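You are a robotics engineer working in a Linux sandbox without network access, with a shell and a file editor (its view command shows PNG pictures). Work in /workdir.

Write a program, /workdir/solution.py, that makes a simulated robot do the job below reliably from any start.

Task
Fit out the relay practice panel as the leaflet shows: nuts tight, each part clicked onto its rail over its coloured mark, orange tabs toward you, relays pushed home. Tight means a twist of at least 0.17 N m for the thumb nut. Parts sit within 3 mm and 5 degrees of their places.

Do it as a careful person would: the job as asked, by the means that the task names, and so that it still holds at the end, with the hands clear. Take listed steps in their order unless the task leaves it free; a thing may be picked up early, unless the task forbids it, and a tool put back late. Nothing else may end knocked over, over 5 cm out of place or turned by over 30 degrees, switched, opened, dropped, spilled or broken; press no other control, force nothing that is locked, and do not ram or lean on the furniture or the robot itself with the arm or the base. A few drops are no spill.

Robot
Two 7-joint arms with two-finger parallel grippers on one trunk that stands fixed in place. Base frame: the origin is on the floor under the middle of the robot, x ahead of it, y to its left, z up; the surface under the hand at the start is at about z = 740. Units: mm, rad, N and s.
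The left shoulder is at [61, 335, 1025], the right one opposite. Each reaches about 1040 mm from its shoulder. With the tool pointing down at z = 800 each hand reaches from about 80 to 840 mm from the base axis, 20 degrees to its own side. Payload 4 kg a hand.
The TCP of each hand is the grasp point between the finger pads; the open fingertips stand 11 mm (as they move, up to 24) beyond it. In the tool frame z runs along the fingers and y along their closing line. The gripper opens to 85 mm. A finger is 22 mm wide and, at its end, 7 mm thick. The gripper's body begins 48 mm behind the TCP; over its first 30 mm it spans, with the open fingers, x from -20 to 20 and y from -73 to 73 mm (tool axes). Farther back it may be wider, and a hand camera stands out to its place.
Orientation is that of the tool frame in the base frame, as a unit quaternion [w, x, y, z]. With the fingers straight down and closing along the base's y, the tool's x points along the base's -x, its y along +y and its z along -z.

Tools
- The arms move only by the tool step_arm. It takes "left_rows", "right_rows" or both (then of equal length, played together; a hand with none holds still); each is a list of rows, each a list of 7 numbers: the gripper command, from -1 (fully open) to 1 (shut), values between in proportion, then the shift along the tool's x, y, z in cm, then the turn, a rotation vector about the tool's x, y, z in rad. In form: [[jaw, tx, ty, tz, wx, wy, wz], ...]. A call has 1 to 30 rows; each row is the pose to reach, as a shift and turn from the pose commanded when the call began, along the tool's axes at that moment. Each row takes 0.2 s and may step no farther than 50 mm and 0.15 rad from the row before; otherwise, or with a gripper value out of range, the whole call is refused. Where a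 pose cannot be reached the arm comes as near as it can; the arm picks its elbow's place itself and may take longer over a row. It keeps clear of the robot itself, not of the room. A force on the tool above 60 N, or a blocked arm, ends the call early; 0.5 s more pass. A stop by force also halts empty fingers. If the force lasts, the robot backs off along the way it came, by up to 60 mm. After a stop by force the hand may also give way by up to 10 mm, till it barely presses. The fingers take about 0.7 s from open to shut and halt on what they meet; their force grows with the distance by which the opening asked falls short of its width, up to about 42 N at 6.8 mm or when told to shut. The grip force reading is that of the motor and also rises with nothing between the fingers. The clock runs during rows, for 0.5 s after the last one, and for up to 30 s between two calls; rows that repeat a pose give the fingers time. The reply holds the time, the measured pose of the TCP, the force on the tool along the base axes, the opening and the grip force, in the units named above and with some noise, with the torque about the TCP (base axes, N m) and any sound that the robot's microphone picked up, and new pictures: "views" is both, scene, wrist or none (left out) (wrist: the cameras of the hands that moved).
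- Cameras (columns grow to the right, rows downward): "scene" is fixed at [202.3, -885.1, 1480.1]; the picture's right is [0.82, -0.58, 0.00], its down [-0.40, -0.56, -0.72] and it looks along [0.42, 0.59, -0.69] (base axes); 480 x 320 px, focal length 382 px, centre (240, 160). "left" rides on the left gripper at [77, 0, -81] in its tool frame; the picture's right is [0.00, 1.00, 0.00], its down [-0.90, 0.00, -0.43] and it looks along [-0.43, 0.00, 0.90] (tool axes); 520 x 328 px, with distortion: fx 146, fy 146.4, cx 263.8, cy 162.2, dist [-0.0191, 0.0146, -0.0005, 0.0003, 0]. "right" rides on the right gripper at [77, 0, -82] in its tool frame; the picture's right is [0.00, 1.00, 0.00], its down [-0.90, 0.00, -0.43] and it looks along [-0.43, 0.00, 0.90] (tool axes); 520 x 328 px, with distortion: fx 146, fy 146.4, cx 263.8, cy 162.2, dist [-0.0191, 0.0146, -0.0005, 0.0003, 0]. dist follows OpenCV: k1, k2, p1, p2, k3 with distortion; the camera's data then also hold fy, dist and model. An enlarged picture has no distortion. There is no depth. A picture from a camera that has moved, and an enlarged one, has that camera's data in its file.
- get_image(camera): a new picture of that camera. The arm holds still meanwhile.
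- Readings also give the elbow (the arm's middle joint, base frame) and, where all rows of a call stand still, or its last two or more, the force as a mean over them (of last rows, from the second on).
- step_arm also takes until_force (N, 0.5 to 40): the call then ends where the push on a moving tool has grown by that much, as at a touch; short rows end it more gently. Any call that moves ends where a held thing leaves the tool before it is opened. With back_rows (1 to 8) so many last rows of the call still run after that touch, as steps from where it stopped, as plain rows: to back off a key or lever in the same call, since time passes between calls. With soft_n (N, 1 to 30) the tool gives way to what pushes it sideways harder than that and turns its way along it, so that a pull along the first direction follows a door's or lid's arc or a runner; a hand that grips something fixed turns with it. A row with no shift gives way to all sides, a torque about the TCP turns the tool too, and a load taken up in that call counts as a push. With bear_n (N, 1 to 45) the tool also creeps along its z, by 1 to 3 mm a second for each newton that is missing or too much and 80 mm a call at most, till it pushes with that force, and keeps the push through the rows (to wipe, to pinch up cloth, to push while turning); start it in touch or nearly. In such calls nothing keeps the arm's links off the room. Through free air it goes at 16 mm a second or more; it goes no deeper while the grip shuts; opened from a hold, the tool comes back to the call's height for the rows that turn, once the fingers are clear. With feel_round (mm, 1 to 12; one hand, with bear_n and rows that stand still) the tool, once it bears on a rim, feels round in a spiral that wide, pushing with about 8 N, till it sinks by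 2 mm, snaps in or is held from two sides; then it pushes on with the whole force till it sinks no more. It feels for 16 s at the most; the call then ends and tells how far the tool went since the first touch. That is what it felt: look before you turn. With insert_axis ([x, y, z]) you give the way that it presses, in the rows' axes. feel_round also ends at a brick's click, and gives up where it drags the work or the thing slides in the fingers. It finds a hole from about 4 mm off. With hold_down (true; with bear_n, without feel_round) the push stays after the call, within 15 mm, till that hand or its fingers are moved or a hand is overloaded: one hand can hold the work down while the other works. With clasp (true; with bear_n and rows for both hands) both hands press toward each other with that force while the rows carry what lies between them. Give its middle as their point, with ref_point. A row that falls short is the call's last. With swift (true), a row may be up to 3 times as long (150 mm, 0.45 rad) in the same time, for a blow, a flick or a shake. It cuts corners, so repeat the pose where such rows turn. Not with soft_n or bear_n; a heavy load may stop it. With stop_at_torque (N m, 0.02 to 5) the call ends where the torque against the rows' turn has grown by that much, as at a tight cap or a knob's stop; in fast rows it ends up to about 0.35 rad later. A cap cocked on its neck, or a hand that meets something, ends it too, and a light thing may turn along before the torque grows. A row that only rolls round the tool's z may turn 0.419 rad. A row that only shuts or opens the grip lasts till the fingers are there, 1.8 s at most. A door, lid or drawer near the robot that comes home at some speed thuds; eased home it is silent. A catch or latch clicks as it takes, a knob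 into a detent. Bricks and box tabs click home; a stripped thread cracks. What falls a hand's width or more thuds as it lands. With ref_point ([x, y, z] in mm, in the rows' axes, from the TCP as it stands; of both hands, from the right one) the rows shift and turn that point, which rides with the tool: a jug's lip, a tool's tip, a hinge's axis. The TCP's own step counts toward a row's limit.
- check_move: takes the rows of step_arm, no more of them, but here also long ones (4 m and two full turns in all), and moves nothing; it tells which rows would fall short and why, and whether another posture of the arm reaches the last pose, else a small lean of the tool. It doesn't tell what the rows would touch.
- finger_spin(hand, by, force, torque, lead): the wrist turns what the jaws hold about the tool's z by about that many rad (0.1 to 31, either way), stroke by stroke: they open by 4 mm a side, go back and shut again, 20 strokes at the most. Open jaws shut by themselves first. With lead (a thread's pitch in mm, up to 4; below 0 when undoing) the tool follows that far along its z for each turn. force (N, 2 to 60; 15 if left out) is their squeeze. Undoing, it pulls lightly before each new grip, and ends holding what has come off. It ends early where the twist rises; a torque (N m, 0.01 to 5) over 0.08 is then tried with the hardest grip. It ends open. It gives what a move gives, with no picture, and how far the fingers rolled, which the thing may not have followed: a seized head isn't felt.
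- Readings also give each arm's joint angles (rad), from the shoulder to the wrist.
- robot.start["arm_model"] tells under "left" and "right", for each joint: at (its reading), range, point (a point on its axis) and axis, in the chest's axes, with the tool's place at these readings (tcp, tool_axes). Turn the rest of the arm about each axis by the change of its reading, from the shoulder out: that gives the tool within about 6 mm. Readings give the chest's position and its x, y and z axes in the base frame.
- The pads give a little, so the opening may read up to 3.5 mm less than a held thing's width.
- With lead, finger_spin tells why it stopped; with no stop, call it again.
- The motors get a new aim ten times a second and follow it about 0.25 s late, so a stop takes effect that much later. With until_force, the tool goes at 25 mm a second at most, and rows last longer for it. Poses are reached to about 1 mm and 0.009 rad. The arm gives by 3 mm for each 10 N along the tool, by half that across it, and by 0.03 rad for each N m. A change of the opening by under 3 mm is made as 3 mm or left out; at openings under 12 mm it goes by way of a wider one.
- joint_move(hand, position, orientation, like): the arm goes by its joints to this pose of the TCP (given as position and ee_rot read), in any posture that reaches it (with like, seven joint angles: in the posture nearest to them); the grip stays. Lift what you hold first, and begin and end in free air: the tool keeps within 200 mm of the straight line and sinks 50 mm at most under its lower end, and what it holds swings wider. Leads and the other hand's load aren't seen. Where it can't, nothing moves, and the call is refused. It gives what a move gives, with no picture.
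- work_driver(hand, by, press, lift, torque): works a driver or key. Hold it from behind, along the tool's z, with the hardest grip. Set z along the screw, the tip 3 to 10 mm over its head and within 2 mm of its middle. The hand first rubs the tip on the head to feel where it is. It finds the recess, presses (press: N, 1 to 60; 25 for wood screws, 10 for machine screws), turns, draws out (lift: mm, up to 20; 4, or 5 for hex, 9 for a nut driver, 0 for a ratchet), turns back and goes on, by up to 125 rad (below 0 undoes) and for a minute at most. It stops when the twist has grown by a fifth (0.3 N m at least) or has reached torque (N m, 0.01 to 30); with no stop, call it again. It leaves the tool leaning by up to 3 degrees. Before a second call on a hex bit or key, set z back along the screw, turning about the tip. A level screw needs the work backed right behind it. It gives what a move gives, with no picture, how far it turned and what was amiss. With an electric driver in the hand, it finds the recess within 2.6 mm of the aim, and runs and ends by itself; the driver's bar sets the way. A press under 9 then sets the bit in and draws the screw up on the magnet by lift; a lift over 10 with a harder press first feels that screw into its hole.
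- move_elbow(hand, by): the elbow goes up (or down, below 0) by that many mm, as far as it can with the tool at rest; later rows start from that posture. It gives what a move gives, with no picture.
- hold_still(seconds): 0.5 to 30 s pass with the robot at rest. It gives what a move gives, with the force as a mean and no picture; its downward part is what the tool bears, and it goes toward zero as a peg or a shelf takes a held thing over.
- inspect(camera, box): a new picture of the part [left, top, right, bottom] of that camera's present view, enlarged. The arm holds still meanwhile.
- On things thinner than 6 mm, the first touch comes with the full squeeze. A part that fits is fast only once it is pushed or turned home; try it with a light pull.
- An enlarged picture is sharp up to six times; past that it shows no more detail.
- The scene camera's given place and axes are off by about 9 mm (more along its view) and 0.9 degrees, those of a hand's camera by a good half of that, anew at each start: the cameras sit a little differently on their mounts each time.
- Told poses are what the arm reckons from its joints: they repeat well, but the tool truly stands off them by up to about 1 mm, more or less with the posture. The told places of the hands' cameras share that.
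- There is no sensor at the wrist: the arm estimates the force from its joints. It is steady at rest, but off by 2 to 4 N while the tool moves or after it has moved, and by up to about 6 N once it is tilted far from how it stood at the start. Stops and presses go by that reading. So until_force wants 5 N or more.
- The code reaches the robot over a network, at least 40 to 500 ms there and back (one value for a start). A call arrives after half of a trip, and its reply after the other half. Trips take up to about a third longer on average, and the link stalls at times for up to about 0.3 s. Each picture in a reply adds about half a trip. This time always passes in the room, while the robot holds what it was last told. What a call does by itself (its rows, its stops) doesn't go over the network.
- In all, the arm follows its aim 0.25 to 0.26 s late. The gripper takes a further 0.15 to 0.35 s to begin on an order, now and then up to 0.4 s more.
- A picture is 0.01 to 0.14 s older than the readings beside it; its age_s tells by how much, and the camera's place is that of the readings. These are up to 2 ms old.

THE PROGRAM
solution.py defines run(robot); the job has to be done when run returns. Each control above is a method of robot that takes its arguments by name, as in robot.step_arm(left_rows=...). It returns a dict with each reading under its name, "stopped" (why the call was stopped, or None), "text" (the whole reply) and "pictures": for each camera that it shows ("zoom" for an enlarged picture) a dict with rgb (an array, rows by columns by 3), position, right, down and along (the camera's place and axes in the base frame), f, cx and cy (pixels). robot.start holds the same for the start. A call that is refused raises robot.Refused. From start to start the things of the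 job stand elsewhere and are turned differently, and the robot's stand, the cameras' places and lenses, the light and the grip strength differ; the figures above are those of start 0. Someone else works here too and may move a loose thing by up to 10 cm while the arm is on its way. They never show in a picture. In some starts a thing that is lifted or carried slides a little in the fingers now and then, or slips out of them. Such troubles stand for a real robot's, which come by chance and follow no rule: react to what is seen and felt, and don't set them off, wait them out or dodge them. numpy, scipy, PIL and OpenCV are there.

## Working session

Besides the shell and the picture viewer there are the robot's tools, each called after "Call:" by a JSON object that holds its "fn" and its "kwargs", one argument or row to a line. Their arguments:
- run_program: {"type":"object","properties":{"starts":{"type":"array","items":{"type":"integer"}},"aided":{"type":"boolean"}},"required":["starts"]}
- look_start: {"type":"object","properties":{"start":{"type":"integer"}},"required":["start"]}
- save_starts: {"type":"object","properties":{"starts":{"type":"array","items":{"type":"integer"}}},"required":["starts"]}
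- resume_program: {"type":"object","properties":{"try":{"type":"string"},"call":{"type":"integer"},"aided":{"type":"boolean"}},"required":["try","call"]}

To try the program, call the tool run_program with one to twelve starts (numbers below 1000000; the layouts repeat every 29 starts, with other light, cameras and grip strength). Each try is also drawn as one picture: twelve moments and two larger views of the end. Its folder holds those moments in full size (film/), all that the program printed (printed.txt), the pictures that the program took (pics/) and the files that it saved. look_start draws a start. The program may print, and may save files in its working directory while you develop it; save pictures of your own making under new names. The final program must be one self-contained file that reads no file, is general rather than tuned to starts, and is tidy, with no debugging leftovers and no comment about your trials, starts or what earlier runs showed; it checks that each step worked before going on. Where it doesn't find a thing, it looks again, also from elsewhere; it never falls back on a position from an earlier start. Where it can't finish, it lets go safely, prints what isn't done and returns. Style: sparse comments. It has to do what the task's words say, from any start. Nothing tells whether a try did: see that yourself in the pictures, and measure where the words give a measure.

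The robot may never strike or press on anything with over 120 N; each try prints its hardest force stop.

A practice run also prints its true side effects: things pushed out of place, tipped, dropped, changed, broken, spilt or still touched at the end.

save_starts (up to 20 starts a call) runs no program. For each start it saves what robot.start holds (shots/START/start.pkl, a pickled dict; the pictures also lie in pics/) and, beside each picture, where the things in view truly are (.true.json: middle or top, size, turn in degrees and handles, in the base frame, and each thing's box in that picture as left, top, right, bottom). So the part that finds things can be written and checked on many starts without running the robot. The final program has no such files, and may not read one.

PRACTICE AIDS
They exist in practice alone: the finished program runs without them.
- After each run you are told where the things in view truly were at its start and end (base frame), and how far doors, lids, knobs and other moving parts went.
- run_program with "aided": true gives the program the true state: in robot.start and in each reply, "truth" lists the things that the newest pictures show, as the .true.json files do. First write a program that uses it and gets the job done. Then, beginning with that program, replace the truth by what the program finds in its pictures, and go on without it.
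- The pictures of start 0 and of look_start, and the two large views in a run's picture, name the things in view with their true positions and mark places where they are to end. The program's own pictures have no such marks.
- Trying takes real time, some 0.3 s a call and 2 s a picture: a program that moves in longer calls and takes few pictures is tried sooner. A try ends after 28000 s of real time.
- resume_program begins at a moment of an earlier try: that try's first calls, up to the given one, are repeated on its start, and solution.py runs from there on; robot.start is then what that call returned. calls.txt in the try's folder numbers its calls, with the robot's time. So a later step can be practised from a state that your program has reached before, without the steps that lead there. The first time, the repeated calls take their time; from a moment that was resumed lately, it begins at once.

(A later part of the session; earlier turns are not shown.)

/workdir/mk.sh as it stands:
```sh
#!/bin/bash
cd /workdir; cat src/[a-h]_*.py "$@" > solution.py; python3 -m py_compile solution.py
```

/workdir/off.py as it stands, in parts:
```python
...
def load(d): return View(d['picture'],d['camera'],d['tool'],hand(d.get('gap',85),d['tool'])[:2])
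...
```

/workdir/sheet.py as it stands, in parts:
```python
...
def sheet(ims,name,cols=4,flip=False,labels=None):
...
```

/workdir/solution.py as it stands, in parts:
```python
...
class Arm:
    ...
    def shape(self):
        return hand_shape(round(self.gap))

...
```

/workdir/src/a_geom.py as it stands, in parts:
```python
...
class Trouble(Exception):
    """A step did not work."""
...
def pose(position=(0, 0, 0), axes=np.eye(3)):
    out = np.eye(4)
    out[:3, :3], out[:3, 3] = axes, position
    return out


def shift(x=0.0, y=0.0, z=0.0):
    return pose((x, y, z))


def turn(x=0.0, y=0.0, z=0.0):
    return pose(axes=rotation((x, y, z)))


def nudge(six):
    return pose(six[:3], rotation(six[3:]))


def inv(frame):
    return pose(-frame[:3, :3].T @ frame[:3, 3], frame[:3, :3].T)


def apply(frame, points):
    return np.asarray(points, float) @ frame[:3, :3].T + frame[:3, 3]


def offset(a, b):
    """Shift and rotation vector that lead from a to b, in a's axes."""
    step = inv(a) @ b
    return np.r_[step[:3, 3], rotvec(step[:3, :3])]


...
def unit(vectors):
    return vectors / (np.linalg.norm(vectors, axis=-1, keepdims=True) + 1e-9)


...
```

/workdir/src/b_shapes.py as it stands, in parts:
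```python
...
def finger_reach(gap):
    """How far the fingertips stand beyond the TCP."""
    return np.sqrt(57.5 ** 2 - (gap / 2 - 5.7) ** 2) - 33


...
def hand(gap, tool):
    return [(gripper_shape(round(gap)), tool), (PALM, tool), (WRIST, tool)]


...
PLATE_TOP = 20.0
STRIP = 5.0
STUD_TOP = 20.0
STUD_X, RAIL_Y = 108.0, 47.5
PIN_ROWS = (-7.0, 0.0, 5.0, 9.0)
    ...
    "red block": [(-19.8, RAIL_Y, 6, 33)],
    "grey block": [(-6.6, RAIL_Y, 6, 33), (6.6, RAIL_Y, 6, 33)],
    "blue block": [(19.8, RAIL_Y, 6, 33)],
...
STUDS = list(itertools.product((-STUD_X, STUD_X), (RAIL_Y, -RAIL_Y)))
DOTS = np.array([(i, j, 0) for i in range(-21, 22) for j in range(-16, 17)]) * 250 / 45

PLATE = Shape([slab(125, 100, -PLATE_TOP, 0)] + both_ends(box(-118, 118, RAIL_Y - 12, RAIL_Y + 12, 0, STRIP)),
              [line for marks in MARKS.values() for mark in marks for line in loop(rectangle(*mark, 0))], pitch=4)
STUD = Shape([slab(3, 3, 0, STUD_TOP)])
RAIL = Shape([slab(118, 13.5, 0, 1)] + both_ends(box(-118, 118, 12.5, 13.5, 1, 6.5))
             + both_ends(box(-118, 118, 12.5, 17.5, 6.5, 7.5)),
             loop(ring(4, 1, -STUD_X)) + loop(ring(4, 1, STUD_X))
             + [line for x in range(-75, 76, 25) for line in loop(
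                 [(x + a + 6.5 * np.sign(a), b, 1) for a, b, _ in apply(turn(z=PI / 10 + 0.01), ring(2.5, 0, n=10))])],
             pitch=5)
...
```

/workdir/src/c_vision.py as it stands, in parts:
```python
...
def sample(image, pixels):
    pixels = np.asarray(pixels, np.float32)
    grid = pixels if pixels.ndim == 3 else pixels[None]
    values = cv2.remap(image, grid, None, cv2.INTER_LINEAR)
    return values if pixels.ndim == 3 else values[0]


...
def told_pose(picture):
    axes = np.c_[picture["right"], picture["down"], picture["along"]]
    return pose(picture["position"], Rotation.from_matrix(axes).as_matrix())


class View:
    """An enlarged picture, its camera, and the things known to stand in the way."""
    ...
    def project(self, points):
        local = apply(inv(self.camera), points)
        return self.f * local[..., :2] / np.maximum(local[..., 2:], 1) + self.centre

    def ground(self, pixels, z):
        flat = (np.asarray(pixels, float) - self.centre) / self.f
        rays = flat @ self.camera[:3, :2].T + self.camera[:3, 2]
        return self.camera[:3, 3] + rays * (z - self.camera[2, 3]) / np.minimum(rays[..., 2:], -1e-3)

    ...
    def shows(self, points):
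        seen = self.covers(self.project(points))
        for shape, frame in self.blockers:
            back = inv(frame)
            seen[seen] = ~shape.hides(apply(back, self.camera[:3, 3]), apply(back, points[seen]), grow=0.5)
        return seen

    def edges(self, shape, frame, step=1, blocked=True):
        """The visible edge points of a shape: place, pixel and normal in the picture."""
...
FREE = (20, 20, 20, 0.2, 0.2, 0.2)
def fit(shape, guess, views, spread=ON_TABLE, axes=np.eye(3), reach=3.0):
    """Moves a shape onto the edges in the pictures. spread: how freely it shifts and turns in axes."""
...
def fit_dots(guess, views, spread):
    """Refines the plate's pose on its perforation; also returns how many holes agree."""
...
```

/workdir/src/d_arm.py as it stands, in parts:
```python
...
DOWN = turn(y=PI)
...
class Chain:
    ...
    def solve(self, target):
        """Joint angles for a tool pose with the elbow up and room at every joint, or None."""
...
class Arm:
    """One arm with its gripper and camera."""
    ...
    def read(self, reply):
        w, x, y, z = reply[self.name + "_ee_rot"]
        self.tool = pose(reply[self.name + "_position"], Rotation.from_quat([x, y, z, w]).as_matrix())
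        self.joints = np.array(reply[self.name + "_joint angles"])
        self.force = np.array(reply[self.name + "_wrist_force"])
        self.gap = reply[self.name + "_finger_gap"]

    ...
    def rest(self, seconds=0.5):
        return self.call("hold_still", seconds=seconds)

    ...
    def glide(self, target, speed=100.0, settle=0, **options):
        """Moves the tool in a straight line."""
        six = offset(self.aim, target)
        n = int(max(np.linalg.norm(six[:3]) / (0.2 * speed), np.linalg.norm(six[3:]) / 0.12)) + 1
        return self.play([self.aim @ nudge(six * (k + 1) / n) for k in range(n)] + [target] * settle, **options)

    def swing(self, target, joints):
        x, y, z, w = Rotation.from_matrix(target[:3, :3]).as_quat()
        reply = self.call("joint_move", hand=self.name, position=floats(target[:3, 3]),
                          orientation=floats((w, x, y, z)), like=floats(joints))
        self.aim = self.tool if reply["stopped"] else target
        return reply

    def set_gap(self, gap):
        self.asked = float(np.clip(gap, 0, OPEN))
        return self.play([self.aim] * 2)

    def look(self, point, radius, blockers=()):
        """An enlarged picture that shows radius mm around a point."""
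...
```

View /workdir/start0/pics/000_scene.png

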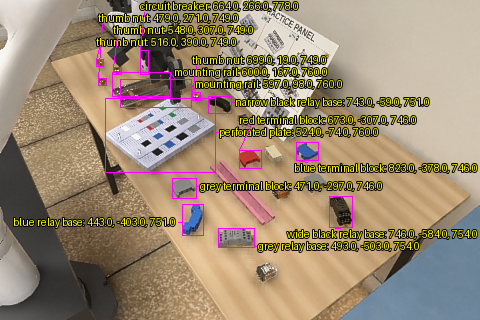

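```bash
cd /workdir && cat off.py sheet.py g5.py tr.py && python3 -c "
import pickle
s=pickle.load(open('shots/0/start.pkl','rb'))
print(s.keys())
import json,glob
for f in glob.glob('shots/0/pics/*scene*.true.json'):
    for t in json.load(open(f)) if isinstance(json.load(open(f)),list) else json.load(open(f)).get('things'): print(t)
"
```

```text
import pickle,time,glob,sys
exec(''.join(open(f).read() for f in sorted(glob.glob('/workdir/src/[a-h]_*.py'))))
from sheet import sheet
np.set_printoptions(precision=2,suppress=True,linewidth=200)
def load(d): return View(d['picture'],d['camera'],d['tool'],hand(d.get('gap',85),d['tool'])[:2])
def draw(v,items,im=None,k=1):
    im=cv2.resize(v.rgb,None,fx=k,fy=k,interpolation=cv2.INTER_CUBIC) if im is None else im
    for s,T in items:
        for u in v.edges(s,T)[1]: cv2.circle(im,tuple(((u+.5)*k-.5).round().astype(int)),0,(0,255,0),-1)
    return im
import pickle,sys,numpy as np,cv2
def sheet(ims,name,cols=4,flip=False,labels=None):
    h=max(i.shape[0] for i in ims); w=max(i.shape[1] for i in ims)
    rows=(len(ims)+cols-1)//cols; W=np.zeros((rows*h,cols*w,3),np.uint8)
    for k,i in enumerate(ims):
        i=np.ascontiguousarray(i[::-1,::-1] if flip else i).copy()
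        cv2.putText(i,str(labels[k] if labels else k),(3,14),0,.5,(255,0,255),1)
        W[k//cols*h:k//cols*h+i.shape[0],k%cols*w:k%cols*w+i.shape[1]]=i
    cv2.imwrite(name,W[...,::-1])
exec(open('off.py').read())
for s in (0,1,2,6,9,13,20,26):
    D=pickle.load(open(f'runs/008_start{s}/data.pkl','rb')); tr=D['truth'][0]; cal={}
    for n,d in [(n,D['survey'][-3 if tr['centre'][0]<450 else -2][1]) for n in ('left','right')]:
        t=time.time(); T,sc=search_plate(load(d),(530,0),740,250); t1=time.time()-t
        S=[(c['camera'],sight_plate(load(c),T)) for m,c in D['cal'] if m==n]; k=len(S); S=[x for x in S if x[1] is not None]
        E,P,res=solve_mount(S); cal[n]=E; cal[n+'_plate']=P
        print(s,n[0],'%.2f'%sc,len(S),k,E[:3,3],P[:3,3]-tr['centre'],'%.2f'%np.degrees(wrap(heading(P)-np.radians(tr['yaw']))),'%.2f'%res,'%.1f %.1f'%(t1,time.time()-t))
    pickle.dump(cal,open(f'runs/cal{s}.pkl','wb'))
import json,glob,collections,pickle
D=collections.defaultdict(list)
for s in range(29):
    seen={}
    for c in ['scene','left','right']:
        for t in json.load(open(f'shots/{s}/pics/000_{c}.true.json'))['things']:
            seen[(t['name'],tuple(t['centre']) if 'centre' in t else None)]=t
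    for (n,_),t in seen.items(): D[n].append((s,t))
for n,l in D.items():
    print(n,len(l),set(tuple(t['size']) for s,t in l), set(k for s,t in l for k in t))
    print('   ',' '.join(f"{s}:{t['centre'][0]:.0f},{t['centre'][1]:.0f},{t['centre'][2]:.0f}/{t['yaw']:.0f}/{t['tilt']}" for s,t in l[:40]))
dict_keys(['stopped', 'text', 'clock', 'left_position', 'left_ee_rot', 'left_wrist_force', 'left_torque', 'left_finger_gap', 'left_grip_force', 'left_joint angles', 'left_elbow', 'right_position', 'right_ee_rot', 'right_wrist_force', 'right_torque', 'right_finger_gap', 'right_grip_force', 'right_joint angles', 'right_elbow', 'chest position', 'chest axes', 'pictures', 'arm_model'])
{'name': 'perforated plate', 'centre': [524.0, -74.0, 760.0], 'size': [250.0, 200.0, 40.0], 'yaw': 12.0, 'tilt': 0, 'foot_top_z': [740.0, 780.0], 'box': [105, 98, 215, 172]}
{'name': 'mounting rail', 'centre': [597.0, 98.0, 760.0], 'size': [236.0, 35.0, 8.0], 'yaw': -2.0, 'tilt': 0, 'foot_top_z': [756.0, 763.0], 'box': [120, 79, 191, 107]}
{'name': 'mounting rail', 'centre': [600.0, 167.0, 760.0], 'size': [236.0, 35.0, 8.0], 'yaw': -2.0, 'tilt': 0, 'foot_top_z': [756.0, 763.0], 'box': [112, 72, 170, 96]}
{'name': 'thumb nut', 'centre': [516.0, 390.0, 749.0], 'size': [24.0, 24.0, 18.0], 'yaw': 127.0, 'tilt': 0, 'foot_top_z': [740.0, 758.0], 'box': [96, 59, 103, 66]}
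{'name': 'thumb nut', 'centre': [548.0, 307.0, 749.0], 'size': [24.0, 24.0, 18.0], 'yaw': 28.0, 'tilt': 0, 'foot_top_z': [740.0, 758.0], 'box': [113, 67, 121, 74]}
{'name': 'thumb nut', 'centre': [699.0, 19.0, 749.0], 'size': [24.0, 24.0, 18.0], 'yaw': -180.0, 'tilt': 0, 'foot_top_z': [740.0, 758.0], 'box': [192, 92, 200, 100]}
{'name': 'thumb nut', 'centre': [479.0, 271.0, 749.0], 'size': [24.0, 24.0, 18.0], 'yaw': 16.0, 'tilt': 0, 'foot_top_z': [740.0, 758.0], 'box': [98, 78, 106, 85]}
{'name': 'wide black relay base', 'centre': [746.0, -584.0, 754.0], 'size': [30.0, 80.0, 29.0], 'yaw': -25.0, 'tilt': 0, 'foot_top_z': [740.0, 769.0], 'box': [329, 196, 352, 227]}
{'name': 'narrow black relay base', 'centre': [743.0, -59.0, 751.0], 'size': [23.0, 80.0, 29.0], 'yaw': -164.0, 'tilt': 90, 'foot_top_z': [740.0, 763.0], 'box': [208, 96, 231, 113]}
{'name': 'grey relay base', 'centre': [493.0, -503.0, 754.0], 'size': [30.0, 80.0, 29.0], 'yaw': 59.0, 'tilt': 0, 'foot_top_z': [740.0, 769.0], 'box': [218, 228, 254, 247]}
{'name': 'blue relay base', 'centre': [443.0, -403.0, 751.0], 'size': [23.0, 80.0, 29.0], 'yaw': 127.0, 'tilt': 90, 'foot_top_z': [740.0, 763.0], 'box': [182, 204, 203, 235]}
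{'name': 'circuit breaker', 'centre': [664.0, 266.0, 778.0], 'size': [18.0, 80.0, 77.0], 'yaw': -80.0, 'tilt': 0, 'foot_top_z': [740.0, 817.0], 'box': [140, 50, 148, 74]}
{'name': 'earth bar', 'centre': [691.0, 349.0, 748.0], 'size': [16.0, 56.0, 38.0], 'yaw': -58.0, 'tilt': 90, 'foot_top_z': [740.0, 756.0]}
{'name': 'grey terminal block', 'centre': [471.0, -297.0, 746.0], 'size': [12.0, 50.0, 46.0], 'yaw': 85.0, 'tilt': 90, 'foot_top_z': [740.0, 752.0], 'box': [172, 178, 196, 198]}
{'name': 'blue terminal block', 'centre': [823.0, -378.0, 746.0], 'size': [12.0, 50.0, 46.0], 'yaw': -180.0, 'tilt': 90, 'foot_top_z': [740.0, 752.0], 'box': [296, 142, 318, 160]}
{'name': 'red terminal block', 'centre': [673.0, -307.0, 746.0], 'size': [12.0, 50.0, 46.0], 'yaw': 82.0, 'tilt': 90, 'foot_top_z': [740.0, 752.0], 'box': [239, 150, 261, 168]}
```

```bash
cd /workdir && cat > src/t_base.py <<'EOF'
import pickle,time
np.set_printoptions(precision=2,suppress=True,linewidth=200)
def dump(v): return dict(picture=dict(rgb=v.rgb,f=v.f,cx=v.centre[0]+.5,cy=v.centre[1]+.5),camera=v.camera,tool=v.tool)
SHOTS=[]
def draw(v,items=()):
    im=v.rgb.copy()
    for s,T in items:
        for u in v.edges(s,T)[1]: cv2.circle(im,tuple(u.round().astype(int)),1,(0,255,0),-1)
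    SHOTS.append(im); cols=min(3,len(SHOTS)); rows=(len(SHOTS)+2)//3; W=np.zeros((rows*328,cols*520,3),np.uint8)
    for k,i in enumerate(SHOTS): W[k//3*328:k//3*328+i.shape[0],k%3*520:k%3*520+i.shape[1]]=i[:328,:520]
    cv2.imwrite('sheet.png',W[...,::-1])
def go(a,T):
    q=a.chain.solve(T)
    if q is None: raise Trouble('no ik')
    a.swing(T,q)
home=lambda a: shift(400,a.side*400,1060)@turn(z=a.side*1.5)@DOWN
def setup(robot,s=0):
    arms=[Arm(robot,'left'),Arm(robot,'right')]
    cal=pickle.load(open(f'/workdir/runs/cal{s}.pkl','rb'))
    for a in arms: a.mount_error=cal[a.name]; a.plate=cal[a.name+'_plate']
    return arms
def patch(robot,s=0):
    st=pickle.load(open(f'/workdir/shots/{s}/start.pkl','rb'))
    now=robot.start
    robot.start=st
    arms=setup(robot,s)
    r=robot.hold_still(seconds=.5)
    for a in arms: a.read(r); a.aim=a.tool
    return arms
def grip(close,approach,tip,width):
    y=np.array(close,float); z=unit(np.array(approach,float))
    return pose(np.array(tip)-z*finger_reach(width),np.c_[np.cross(y,z),y,z])
def brief(a,r,tag=''):
    extra={k:v for k,v in r.items() if not k.startswith(('left_','right_','chest')) and k not in('text','pictures','truth','clock') and v is not None}
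    print(tag,'t=%.1f'%r['clock'],a.tool[:3,3],'F',a.force,'T',r[a.name+'_torque'],'gap',a.gap,r[a.name+'_grip_force'],extra)
EOF
cat > src/t_e1.py <<'EOF'
def run(robot):
    L,R=setup(robot)
    go(R,home(R))
    P=L.plate
    for (x,y),ry in (((597,98),-RAIL_Y),((600,167),RAIL_Y)):
        T=shift(x,y,756)@turn(z=np.radians(-2))
        G=grip((0,1,0),(0,0,-1),(0,0,-1),35)
        L.asked=55
        go(L,shift(z=70)@T@G); L.set_gap(55)
        vs=[L.look(apply(T,(dx,0,0)),50) for dx in (-90,0,90)]
        T,sc=fit(RAIL,T,vs); print('rail',T[:3,3],sc)
        r=L.glide(T@G,60); brief(L,r,'down')
        r=L.set_gap(0); brief(L,r,'shut')
        r=L.glide(shift(z=60)@L.aim); 
        goal=P@shift(0,ry,STRIP)
        r=L.glide(shift(z=60)@goal@G,150); r=L.glide(shift(z=20)@goal@G,60,settle=2); brief(L,r,'over')
        H=L.tool@inv(G)
        vs=[L.look(apply(H,(dx,0,0)),35) for dx in (-100,0,100)]
        H2,sc=fit(RAIL,H,vs,FREE); print('held',offset(H,H2)*(1,1,1,57,57,57),sc)
        for v in vs: draw(v,[(RAIL,H2)]+[(STUD,P@shift(*s)) for s in STUDS])
        G=inv(H2)@vs[0].tool
        r=L.glide(shift(z=18)@goal@G,30,settle=2)
        r=L.glide(shift(z=-6)@goal@G,10,until_force=6); brief(L,r,'touch'); print(offset(goal,L.tool@inv(G)))
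        r=L.rest(); brief(L,r); print(r['text'])
        r=L.set_gap(50); r=L.glide(shift(z=70)@L.aim)
EOF
./mk.sh src/t_base.py src/t_e1.py
```

```text
(no output)
```

Call:
{"fn": "run_program", "kwargs": {
  "starts": [0],
  "aided": true
}}

```text
start 0: the program ran to its end; ended at 54 s after 37 calls; force stops 0; side effects: none; picture: runs/009_start0/film.png
truly, at the start (base frame, mm): perforated plate middle [524.0, -74.0, 760.0], turned 12.0 degrees; mounting rail middle [597.0, 98.0, 760.0], turned -2.0 degrees; mounting rail middle [600.0, 167.0, 760.0], turned -2.0 degrees; thumb nut middle [516.0, 390.0, 749.0], turned 127.0 degrees; thumb nut middle [548.0, 307.0, 749.0], turned 28.0 degrees; thumb nut middle [699.0, 19.0, 749.0], turned -180.0 degrees; thumb nut middle [479.0, 271.0, 749.0], turned 16.0 degrees; wide black relay base middle [746.0, -584.0, 754.0], turned -25.0 degrees; narrow black relay base middle [743.0, -59.0, 751.0], turned -164.0 degrees; grey relay base middle [493.0, -503.0, 754.0], turned 59.0 degrees; blue relay base middle [443.0, -403.0, 751.0], turned 127.0 degrees; circuit breaker middle [664.0, 266.0, 778.0], turned -80.0 degrees; earth bar middle [691.0, 349.0, 748.0], turned -58.0 degrees; grey terminal block middle [471.0, -297.0, 746.0], turned 85.0 degrees; blue terminal block middle [823.0, -378.0, 746.0], turned -180.0 degrees; red terminal block middle [673.0, -307.0, 746.0], turned 82.0 degrees
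truly, at the end (base frame, mm): perforated plate middle [524.0, -74.0, 760.0], turned 12.0 degrees; mounting rail middle [535.0, -120.0, 767.0], turned 12.0 degrees; mounting rail middle [515.0, -27.0, 767.0], turned 12.0 degrees; thumb nut middle [516.0, 390.0, 749.0], turned 127.0 degrees; thumb nut middle [548.0, 307.0, 749.0], turned 28.0 degrees; thumb nut middle [699.0, 19.0, 749.0], turned -180.0 degrees; thumb nut middle [479.0, 271.0, 749.0], turned 16.0 degrees; wide black relay base middle [746.0, -584.0, 754.0], turned -25.0 degrees; narrow black relay base middle [743.0, -59.0, 751.0], turned -164.0 degrees; grey relay base middle [493.0, -503.0, 754.0], turned 59.0 degrees; blue relay base middle [443.0, -403.0, 751.0], turned 127.0 degrees; circuit breaker middle [664.0, 266.0, 778.0], turned -80.0 degrees; earth bar middle [691.0, 349.0, 748.0], turned -58.0 degrees; grey terminal block middle [471.0, -297.0, 746.0], turned 85.0 degrees; blue terminal block middle [823.0, -378.0, 746.0], turned -180.0 degrees; red terminal block middle [673.0, -307.0, 746.0], turned 82.0 degrees
 0.869, 0.414, 1.229, 1.977]
left_elbow: [373.9, 115.9, 1205.1]
right_position: [399.8, -400.0, 1060.2]
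right_ee_rot: [0.001, 0.681, 0.732, 0.0]
right_wrist_force: [-0.4, -0.1, -1.5]
right_mean force: [-0.46, 0.02, -1.26]
right_torque: [-0.06, -0.1, -0.19]
right_finger_gap: 85.2
right_grip_force: 0.0
right_joint angles: [-0.642, 0.124, -0.494, 1.698, 0.063, 1.333, 1.778]
right_elbow: [95.9, -364.2, 1442.9]
chest position: [0.1, 0.0, 1024.7]
chest axes: [[1.0, 0.0, 0.0], [0.0, 1.0, 0.0], [0.0, 0.0, 1.0]]
rail [601.73 167.17 756.  ] 0.6452617345525692
down t=35.5 [601.4 167.6 777.4] F [-0.6  1.6  0. ] T [-0.26, -0.08, -0.01] gap 54.7 0.0 {"left joints allow a turn about the tool's z of": [0.873, -6.283]}
shut t=37.2 [601.6 167.7 778.1] F [-0.3  1.5 -0.1] T [-0.26, -0.05, 0.01] gap 34.8 41.6 {"left joints allow a turn about the tool's z of": [0.873, -6.283]}
over t=43.0 [513.9 -27.3 807.6] F [ 0.  -0.1 -0.5] T [0.08, -0.08, -0.01] gap 34.8 40.9 {"left joints allow a turn about the tool's z of": [1.396, -5.934]}
held [-2.02 -0.6   3.38 -3.19 -0.23  0.02] 0.7280277073159948
touch t=49.1 [516.9 -28.1 785.5] F [-0.6  0.9  0.4] T [0.05, -0.21, -0.04] gap 34.8 41.8 {'stopped': "stopped in row 12 (left hand): the force on the tool changed by as much as was asked; the commanded pose now lies on the row's line, as far along as the tool got", "left joints allow a turn about the tool's z of": [1.396, -5.934], 'stopped in row 12 (left hand)': "the force on the tool changed by as much as was asked; the commanded pose now lies on the row's line, as far along as the tool got"}
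[ 0.3  -0.69  0.84 -0.01 -0.   -0.  ]
 t=50.4 [516.8 -27.6 785.8] F [ 0.3 -0.4 -0.2] T [0.1, -0.17, -0.06] gap 34.8 41.4 {}
clock: 50.4
left_position: [516.8, -27.6, 785.8]
left_ee_rot: [-0.005, -0.103, 0.994, 0.028]
left_wrist_force: [0.3, -0.4, -0.2]
left_mean force: [0.07, 0.19, -0.2]
left_torque: [0.1, -0.17, -0.06]
left_finger_gap: 34.8
left_grip_force: 41.4
left_joint angles: [0.489, 0.972, -0.389, 1.244, 0.407, 1.049, 1.991]
left_elbow: [367.9, 172.0, 1263.9]
right_position: [399.8, -400.0, 1060.2]
right_ee_rot: [0.001, 0.681, 0.732, 0.0]
right_wrist_force: [-0.3, 0.8, 0.1]
right_mean force: [-0.28, 0.84, 0.01]
right_torque: [-0.09, -0.06, -0.19]
right_finger_gap: 85.2
right_grip_force: 0.0
right_joint angles: [-0.642, 0.124, -0.494, 1.698, 0.063, 1.333, 1.778]
right_elbow: [96.0, -363.9, 1442.9]
chest position: [0.1, 0.0, 1024.7]
chest axes: [[1.0, 0.0, 0.0], [0.0, 1.0, 0.0], [0.0, 0.0, 1.0]]
```

```bash
cd /workdir && grep -v '^left_\|^right_\|^chest' runs/009_start0/printed.txt | cut -c1-150; sed -i "s/not k.startswith(('left_','right_','chest'))/not k.startswith(('left_','right_','chest','left joints','right joints','stopped in'))/" src/t_base.py
```

```text
rail [599.3   97.18 756.  ] 0.620353790311679
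down t=9.9 [599.3  97.1 778.2] F [1.1 0.2 1.3] T [0.03, 0.1, -0.02] gap 55.2 0.1 {"left joints allow a turn about the tool's z of": [0.873, -6.283]}
shut t=11.7 [599.1  97.1 778.1] F [1.2 0.1 1.2] T [0.05, 0.14, 0.0] gap 34.8 41.9 {"left joints allow a turn about the tool's z of": [0.873, -6.283]}
over t=17.5 [ 533.3 -120.2  807.5] F [ 1.2 -1.4 -2.2] T [0.11, 0.11, -0.07] gap 34.8 41.9 {"left joints allow a turn about the tool's z of": [1.222, -
held [-3.01 -0.38  2.92 -1.68 -0.33  0.04] 0.7609038560193666
touch t=23.3 [ 536.8 -120.   785.4] F [-2.1  0.6 -0.4] T [-0.07, -0.31, 0.04] gap 34.8 41.9 {'stopped': "stopped in row 11 (left hand): the force on t
[ 0.19 -0.06  0.65 -0.   -0.    0.  ]
 t=24.6 [ 536.7 -120.   785.4] F [-2.6 -0.1 -0.6] T [0.06, -0.44, 0.05] gap 34.8 41.7 {}
clock: 24.6
rail [601.73 167.17 756.  ] 0.6452617345525692
down t=35.5 [601.4 167.6 777.4] F [-0.6  1.6  0. ] T [-0.26, -0.08, -0.01] gap 54.7 0.0 {"left joints allow a turn about the tool's z of": [0.873, -6.
shut t=37.2 [601.6 167.7 778.1] F [-0.3  1.5 -0.1] T [-0.26, -0.05, 0.01] gap 34.8 41.6 {"left joints allow a turn about the tool's z of": [0.873, -6.
over t=43.0 [513.9 -27.3 807.6] F [ 0.  -0.1 -0.5] T [0.08, -0.08, -0.01] gap 34.8 40.9 {"left joints allow a turn about the tool's z of": [1.396, -5.
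held [-2.02 -0.6   3.38 -3.19 -0.23  0.02] 0.7280277073159948
touch t=49.1 [516.9 -28.1 785.5] F [-0.6  0.9  0.4] T [0.05, -0.21, -0.04] gap 34.8 41.8 {'stopped': "stopped in row 12 (left hand): the force on the 
[ 0.3  -0.69  0.84 -0.01 -0.   -0.  ]
 t=50.4 [516.8 -27.6 785.8] F [ 0.3 -0.4 -0.2] T [0.1, -0.17, -0.06] gap 34.8 41.4 {}
clock: 50.4
```

View /workdir/runs/009_start0/sheet.png

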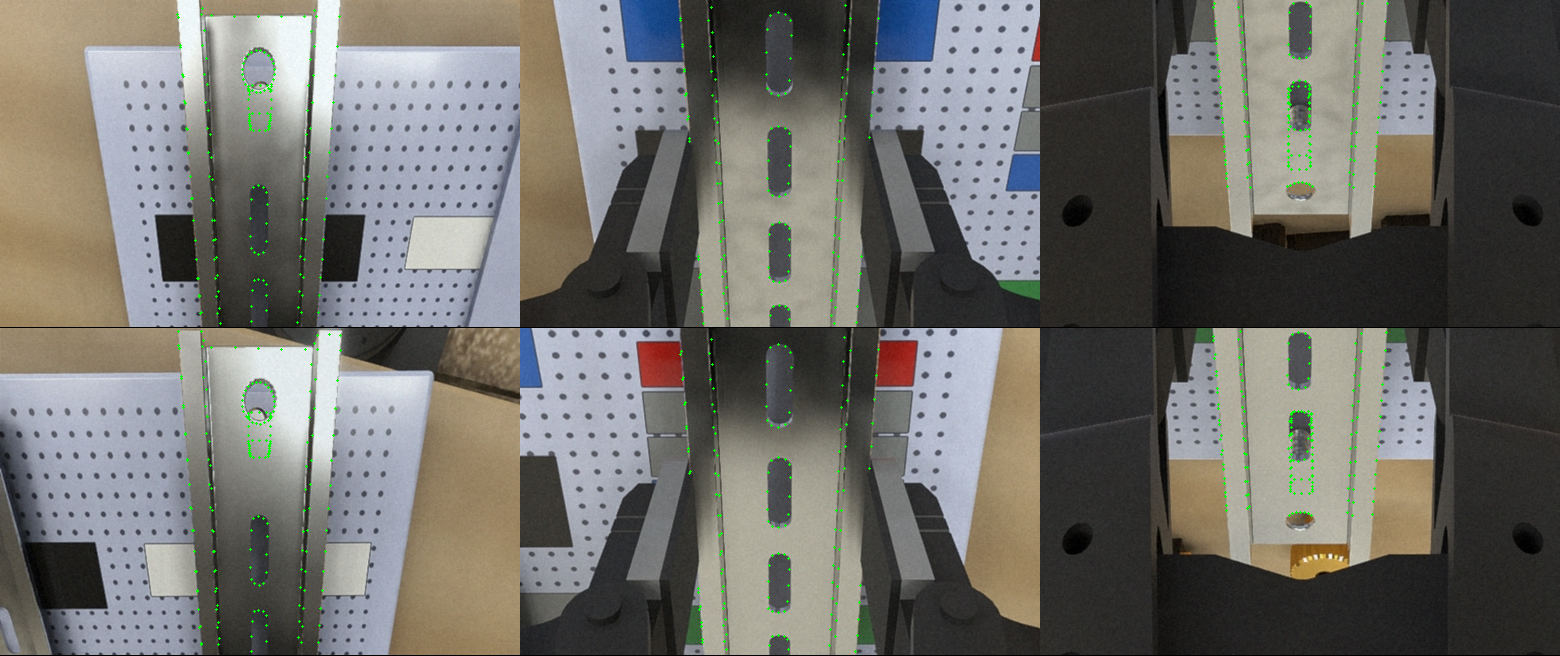

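```bash
cd /workdir && ls runs/009_start0/pics | head -30; cat $(ls runs/009_start0/pics/*zoom*.json | head -1); cat runs/009_start0/calls.txt | cut -c1-140 | head -20
```

```text
000_left.json
000_left.png
000_right.json
000_right.png
000_scene.json
000_scene.png
005_zoom.json
005_zoom.png
006_zoom.json
006_zoom.png
007_zoom.json
007_zoom.png
015_zoom.json
015_zoom.png
016_zoom.json
016_zoom.png
017_zoom.json
017_zoom.png
027_zoom.json
027_zoom.png
028_zoom.json
028_zoom.png
029_zoom.json
029_zoom.png
037_zoom.json
037_zoom.png
038_zoom.json
038_zoom.png
039_zoom.json
039_zoom.png
{"position": [519.5, 100.2, 929.6], "right": [0.0356, 0.9994, -0.0012], "down": [0.9022, -0.0316, 0.4301], "along": [0.4298, -0.0163, -0.9028], "f": 449.7, "cx": 257.6, "cy": 411.0, "age_s": 0.096}1 3.2 s joint_move
2 5.0 s joint_move
3 6.6 s step_arm
4 6.9 s inspect
5 7.3 s inspect
6 7.8 s inspect
7 9.9 s step_arm
8 11.7 s step_arm
9 13.1 s step_arm
10 15.5 s step_arm
11 17.5 s step_arm
12 17.8 s inspect
13 18.2 s inspect
14 18.6 s inspect
15 20.3 s step_arm
16 23.3 s step_arm
17 24.6 s hold_still
18 26.1 s step_arm
19 27.7 s step_arm
20 30.4 s joint_move
```

```bash
cd /workdir && cat >> off.py <<'EOF'
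import json
def pic(run,n,E,name='left',s=0,gap=85):
    f=glob.glob(f'/workdir/runs/{run}/pics/{n:03d}_zoom.json')[0]; p=json.load(open(f)); p['rgb']=cv2.imread(f[:-4]+'png')[...,::-1].copy()
    st=pickle.load(open(f'/workdir/shots/{s}/start.pkl','rb'))
    class R: start=st
    a=Arm(R,name); told=told_pose(p); tool=told@inv(a.mount)
    return View(p,told@E,tool,hand(gap,tool)[:2])
EOF
cat > g7.py <<'EOF'
exec(open('off.py').read())
cal=pickle.load(open('runs/cal0.pkl','rb')); P=cal['left_plate']; print(P[:3,3],offset(np.eye(4),cal['left']))
for ns in ((15,16,17),(37,38,39),(15,),(37,)):
    vs=[pic('009_start0',n,cal['left'],gap=35) for n in ns]
    T,c=fit_dots(P,vs,FREE); print(offset(P,T)*(1,1,1,57,57,57),c)
for ns,(x,y) in (((5,6,7),(597,98)),((27,28,29),(600,167))):
    vs=[pic('009_start0',n,cal['left'],gap=55) for n in ns]
    T0=shift(x,y,756)@turn(z=np.radians(-2))
    T,c=fit(RAIL,T0,vs,FREE); print(offset(T0,T)*(1,1,1,57,57,57),c)
sheet([draw(v,[(RAIL,T)]) for v in vs],'v/a.png',3)
EOF
python3 g7.py
```

```text
[523.96 -73.84 760.28] [-0.01  1.69 -5.73  0.01 -0.    0.  ]
[ 0.19  0.22  1.37 -0.02 -0.06 -0.  ] 265
[ 0.06 -0.67  1.45 -0.04 -0.07  0.02] 260
[ 0.18  0.24  1.32  0.01 -0.05  0.  ] 170
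[ 0.05 -0.65  1.34 -0.06 -0.02  0.03] 163
[-0.48 -0.28  3.29  3.99 -0.21 -0.42] 0.7982560605799481
[-0.84 -0.19  3.14 -4.05 -0.18 -0.49] 0.7827441402877938
```

View /workdir/v/a.png

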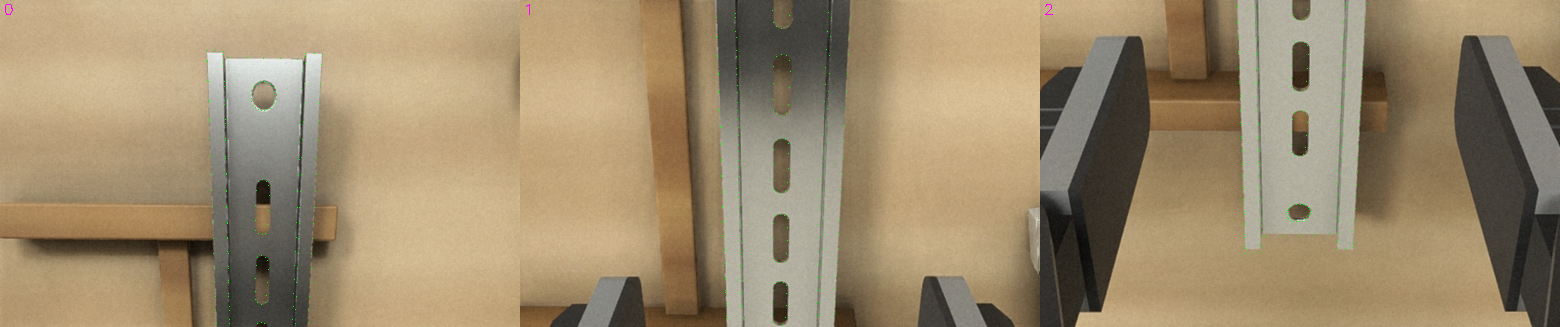

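```bash
cd /workdir && cat > g8.py <<'EOF'
exec(open('off.py').read())
cal=pickle.load(open('runs/cal0.pkl','rb')); P=cal['left_plate']; E=cal['left']
D=pickle.load(open(f'runs/008_start0/data.pkl','rb'))
vs=[pic('009_start0',n,np.eye(4),gap=35) for n in (15,16,37,38)]+[load(c) for m,c in D['cal'] if m=='left']
pairs=[]
for v in vs:
    told=v.camera; v.camera=told@E
    T,c=fit_dots(P,[v],FREE)
    scale=v.scale(v.ground(v.size/2,760)); size=2*int(1.5*scale)+3
    dark=cv2.morphologyEx(v.rgb.astype(np.float32).mean(2),cv2.MORPH_BLACKHAT,np.ones((size,size))); dark=cv2.GaussianBlur(dark,(0,0),max(1,.55*scale))
    vv,u=np.array(np.nonzero(((dark==cv2.dilate(dark,np.ones((5,5))))&(dark>12))[1:-1,1:-1]))+1
    peaks=np.c_[u,vv].astype(float)
    for axis,(a,b) in enumerate(((dark[vv,u-1],dark[vv,u+1]),(dark[vv-1,u],dark[vv+1,u]))): peaks[:,axis]+=.5*(a-b)/np.minimum(a+b-2*dark[vv,u],-1e-6)
    dots=DOTS[v.shows(apply(T,DOTS))]
    g,i=cKDTree(peaks).query(v.project(apply(T,dots))); k=g<.25*scale
    pairs.append((v,told,dots[k],peaks[i[k]])); print(k.sum(),end=' ')
def f(x,mode):
    out=[]
    for v,told,d,p in pairs:
        v.camera=told@E@nudge(x[:6]); f0=v.f
        if mode: v.f=f0*(1+x[14])
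        out.append((v.project(apply(P@nudge(x[6:12]),d*(1+x[12],1+x[13],1)))-p).ravel()); v.f=f0
    return np.concatenate(out)
for mode in (0,1):
    r=least_squares(f,np.zeros(15),args=(mode,),loss='soft_l1',f_scale=.5,x_scale='jac')
    print(np.sqrt(np.mean(r.fun**2)),r.x[:3],r.x[6:9],(1+r.x[12:14])*250/45*100,r.x[14]*100,(P@nudge(r.x[6:12]))[:3,3])
EOF
python3 g8.py
```

```text
170 70 163 71 618 602 643 653 542 0.2072811442872408 [ 0.27 -0.2   2.68] [ 0.    0.01 -0.02] [549.88 550.07] 0.0 [523.95 -73.83 760.26]
0.20301372642407955 [ 0.29 -0.33  2.88] [-0.    0.01 -0.01] [550.08 550.3 ] -0.18274007279220128 [523.95 -73.83 760.27]
```

```bash
cd /workdir && sed -i 's|\* 250 / 45|* 5.5|; s/^STRIP = 5.0/STRIP = 3.0/; s/108.0, 47.5/108.0, 47.0/; s/-70.9,/-70,/; s/(66.7,/(66,/; s/19\.8,/19.5,/g; s/6\.6, RAIL/6.5, RAIL/g; s/-68.9,/-68,/; s/-25.5,/-25,/; s/21.2,/21,/; s/68.8,/68,/' src/b_shapes.py && python3 g5.py && cat > g9.py <<'EOF'
exec(open('off.py').read())
ims=[]
for s in (0,1,9,13):
    cal=pickle.load(open(f'runs/cal{s}.pkl','rb')); D=pickle.load(open(f'runs/008_start{s}/data.pkl','rb'))
    for n,c in D['cal']:
        v=load(c); v.camera=v.camera@cal[n]; P,k=fit_dots(cal[n+'_plate'],[v],FREE)
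        xs=np.arange(-520,521)/4; ys=np.arange(420,-421,-1)/4
        pts=np.dstack(np.broadcast_arrays(xs[None],ys[:,None],0.))
        ims.append(sample(v.rgb,v.project(apply(P,pts))))
im=np.median(ims,0).astype(np.float32); g=im.mean(2)
def ed(p,c):
    d=np.linalg.norm(np.gradient(p,axis=0),axis=1); return [round(float(c[i]),2) for i in range(2,len(d)-2) if d[i]==d[i-2:i+3].max() and d[i]>9]
print(ed(im[420-4*72:420-4*66].mean(0),xs)); print(ed(im[420+4*66:420+4*77].mean(0),xs))
for x in (-70,-19.5,66,21): print(x,ed(im[:,int(520+4*x)-11:int(520+4*x)+11].mean(1),ys))
cv2.imwrite('v/a.png',cv2.resize(im[...,::-1],None,fx=.6,fy=.6,interpolation=cv2.INTER_AREA))
EOF
python3 g9.py
```

```text
0 l 0.65 5 5 [-0.01  0.93 -3.28] [-0.04  0.16  0.27] -0.21 0.38 0.9 1.6
0 r 0.65 5 5 [-5.58  0.54 -4.98] [ 0.41  0.58 -0.06] -0.14 0.65 0.9 1.6
1 l 0.78 5 5 [-2.03 -0.58 -2.91] [-1.12  0.11  0.21] -0.35 0.35 1.0 1.7
1 r 0.78 5 5 [ 4.53  2.48 -7.3 ] [-0.57  0.46  0.18] -0.43 0.46 0.9 1.6
2 l 0.81 5 5 [ 2.26  6.09 -0.67] [-0.89 -0.01  0.16] -0.10 0.61 0.9 1.7
2 r 0.81 5 5 [ 4.57 -0.78 -8.41] [-0.18 -0.64 -0.19] -0.31 0.32 1.0 1.9
6 l 0.73 4 4 [ 0.2   4.26 -0.65] [-0.62  1.53 -0.4 ] -0.30 0.25 1.0 1.7
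6 r 0.73 5 5 [-6.49 -7.38 -4.16] [ 0.22  1.4  -0.57] -0.38 0.58 1.0 1.8
9 l 0.67 5 5 [-2.35 -1.68 -3.25] [-0.57  0.74  0.36] 0.23 0.28 0.9 1.6
9 r 0.67 5 5 [-6.16  0.06  7.4 ] [0.31 0.33 0.09] 0.17 0.55 0.9 1.6
13 l 0.78 5 5 [ 0.73 -2.81 -0.89] [-0.35  0.25 -0.08] 0.43 0.33 1.6 2.7
13 r 0.78 5 5 [-0.89 -5.43 -8.76] [-0.45  0.33  0.35] 0.50 0.40 1.8 3.6
20 l 0.69 4 4 [ -2.84  -0.91 -11.44] [-0.15  0.14  0.05] -0.34 0.36 2.0 2.8
20 r 0.69 4 4 [ 0.45 -3.    4.27] [ 0.55 -0.62 -0.2 ] -0.40 0.44 0.9 1.4
26 l 0.70 5 5 [ 1.52 -3.87  0.41] [ 0.85 -0.29 -0.95] 0.10 0.54 0.9 1.6
26 r 0.70 5 5 [ 1.27 -0.04  8.86] [ 0.34  0.16 -0.29] -0.03 0.58 1.0 1.9
[-124.75, -116.25, -115.0, -110.75, -109.5, -105.25, -103.75, -99.75, -98.25, -94.25, -93.0, -88.75, -87.25, -83.25, -81.75, -78.5, -61.25, -60.0, -55.75, -54.5, -50.25, -48.75, -44.75, -43.25, -39.25, -37.75, -33.75, -32.25, -28.25, -26.75, -25.5, -13.5, -12.5, 12.75, 13.75, 25.75, 27.0, 28.25, 32.25, 33.75, 37.75, 39.25, 43.25, 44.75, 48.75, 50.25, 54.25, 55.75, 58.0, 74.25, 76.25, 77.75, 81.75, 83.25, 87.25, 88.75, 92.5, 94.25, 98.25, 99.75, 103.75, 105.25, 109.25, 110.75, 114.75, 116.25, 124.5]
[-124.25, -116.25, -114.75, -110.75, -109.25, -105.25, -103.75, -99.75, -98.25, -94.25, -92.75, -88.75, -87.25, -83.25, -81.75, -79.5, -56.5, -54.25, -50.25, -48.75, -44.75, -43.25, -39.25, -37.75, -36.5, -13.5, -11.75, -10.25, -6.25, -4.75, -0.75, 0.75, 6.0, 36.0, 37.75, 39.25, 43.25, 44.75, 48.75, 50.25, 53.0, 83.25, 87.25, 88.75, 92.75, 94.25, 98.25, 99.75, 103.75, 105.25, 114.75, 124.5]
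-70 [99.25, 88.75, 86.5, 35.75, 35.0, 7.5, 4.75, 0.75, -0.75, -4.75, -6.25, -10.25, -35.5, -59.75, -84.0, -87.25, -88.75, -99.5]
-19.5 [99.25, 88.75, 87.25, 83.25, 81.5, 80.0, 59.75, 35.25, 14.0, 11.75, 10.25, 6.25, 4.75, 0.75, -0.5, -4.75, -6.25, -10.0, -35.5, -59.75, -84.25, -87.25, -88.75, -99.5]
66 [99.25, 88.75, 87.25, 83.25, 81.75, 80.0, 59.75, 35.5, 14.0, 11.75, 10.25, 6.25, 4.75, 0.5, -0.75, -4.75, -6.25, -10.0, -35.5, -59.75, -84.25, -87.25, -88.75, -99.5]
21 [99.25, 88.75, 87.25, 83.25, 81.75, 80.0, 59.75, 35.25, 14.0, 11.75, 10.25, 6.25, 4.75, 0.5, -0.75, -4.75, -6.25, -10.25, -35.25, -59.75, -84.0, -87.25, -88.75, -99.5][ WARN:0@5.616] global loadsave.cpp:1063 imwrite_ Unsupported depth image for selected encoder is fallbacked to CV_8U.
```

View /workdir/v/a.png

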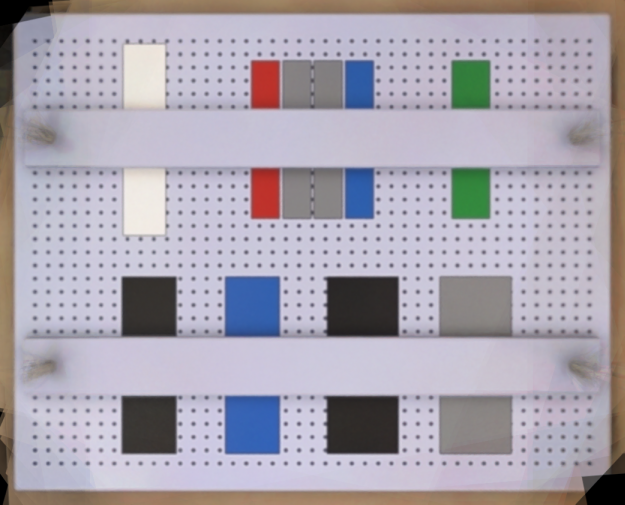

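```bash
cd /workdir && sed -i 's/box(-118, 118, RAIL_Y - 12/box(-120, 120, RAIL_Y - 12/; s/19\.5,/19.6,/g' src/b_shapes.py && python3 -c "
import pickle
d=pickle.load(open('runs/007_start0/parts.pkl','rb'))
print(type(d),len(d))
x=d[0] if isinstance(d,list) else list(d.items())[0]
def sh(x,k=0):
    if isinstance(x,dict): return {a:sh(b) for a,b in x.items()}
    if isinstance(x,(list,tuple)): return [sh(a) for a in x[:4]]
    return getattr(x,'shape',x)
print(sh(x)); print([a[0] for a in d] if isinstance(d,list) else d.keys())
"; cat src/e1.py
```

```text
<class 'list'> 40
{'position': (3,), 'right': (3,), 'down': (3,), 'along': (3,), 'f': 727.8, 'cx': 261.3, 'cy': 167.4, 'age_s': 0.071, 'rgb': (327, 520, 3), 'p': (3,), 'R': (3, 3), 'arm': 'right', 'gap': 85.2, 'q': [-0.654, 0.723, -0.522, 1.836]}
def run(robot):
    L=Arm(robot,'left'); Rr=Arm(robot,'right')
    r=jm(L,[450,330,1000],Rz(1.5)@DOWN); print(extra(r))
    def st(A,tag): print(tag,np.round(A.p-A.cp,2),np.round(Rot.from_matrix(A.R@A.cR.T).as_rotvec(),4),A.F,A.gap)
    for i in range(3): settle(L); st(L,'settle')
    for d in [[.3,0,0]]*4+[[-.3,0,0]]*4+[[0,.3,0]]*3+[[0,-.3,0]]*3+[[0,0,-10],[0,0,-10],[0,0,10],[30,0,0],[0,30,0],[0,0,-10]]:
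        L.move(L.cp+d); st(L,d); settle(L); st(L,'      ')
    for j in [-.5,0,.5,.7,1,-1]:
        t=time.time(); r=L.move(L.cp,jaw=j); print(j,L.gap,r['left_grip_force'],r['clock'],time.time()-t)
    r=robot.check_move(left_rows=[[-1,0,0,0,0,0,3],[-1,0,0,0,0,0,5],[-1,90,0,0,0,0,0]]); print({k:v for k,v in r.items() if k!='truth'})
    r=robot.check_move(left_rows=[[-1,1,0,0,0,0,0]]); print({k:v for k,v in r.items() if k!='truth'})
    r=L.move(L.cp,Rz(-1.4)@DOWN); print(extra(r),r.keys(),r['stopped']); st(L,'short')
    r=jm(L,[450,330,1000],Rz(1.5)@DOWN)
    C=np.array([524,-74,757.])
    out=[]
    for A,yaws in ((Rr,[0,-.8,-1.6,-2.4,-3.2,-4]),(L,[0,.8,1.6,2.4,3.2,4])):
        for y in yaws:
            for tilt in (0.444,0.1):
                if jlook(A,C,230,y,tilt): settle(A); out.append(zoom(A,C,3))
        jm(A,[450,330 if A is L else -330,1000],DOWN)
    save('cal',out)
    out=[]
    for P in [[471,-297,746],[443,-403,751],[493,-503,754],[746,-584,754],[735,-335,750],[680,-455,750],[480,-600,750]]:
        for y,t in ((-1.5,0),(0,.8),(-3.1,.7),(-1.5,.8)):
            if jlook(Rr,P,210 if t else 190,y,t): settle(Rr); out.append(zoom(Rr,P,5))
    jm(Rr,[450,-330,1000],DOWN)
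    for P in [[691,349,748],[664,266,778],[479,271,749],[500,170,760],[700,164,760]]:
        for y,t in ((1.5,0),(0,.7),(1.5,.8),(3.1,.6)):
            if jlook(L,P,280 if t else 240,y,t): settle(L); out.append(zoom(L,P,6))
    save('parts',out)Traceback (most recent call last):
  File "<string>", line 10, in <module>
    print(sh(x)); print([a[0] for a in d] if isinstance(d,list) else d.keys())
                         ~^^^
KeyError: 0
```

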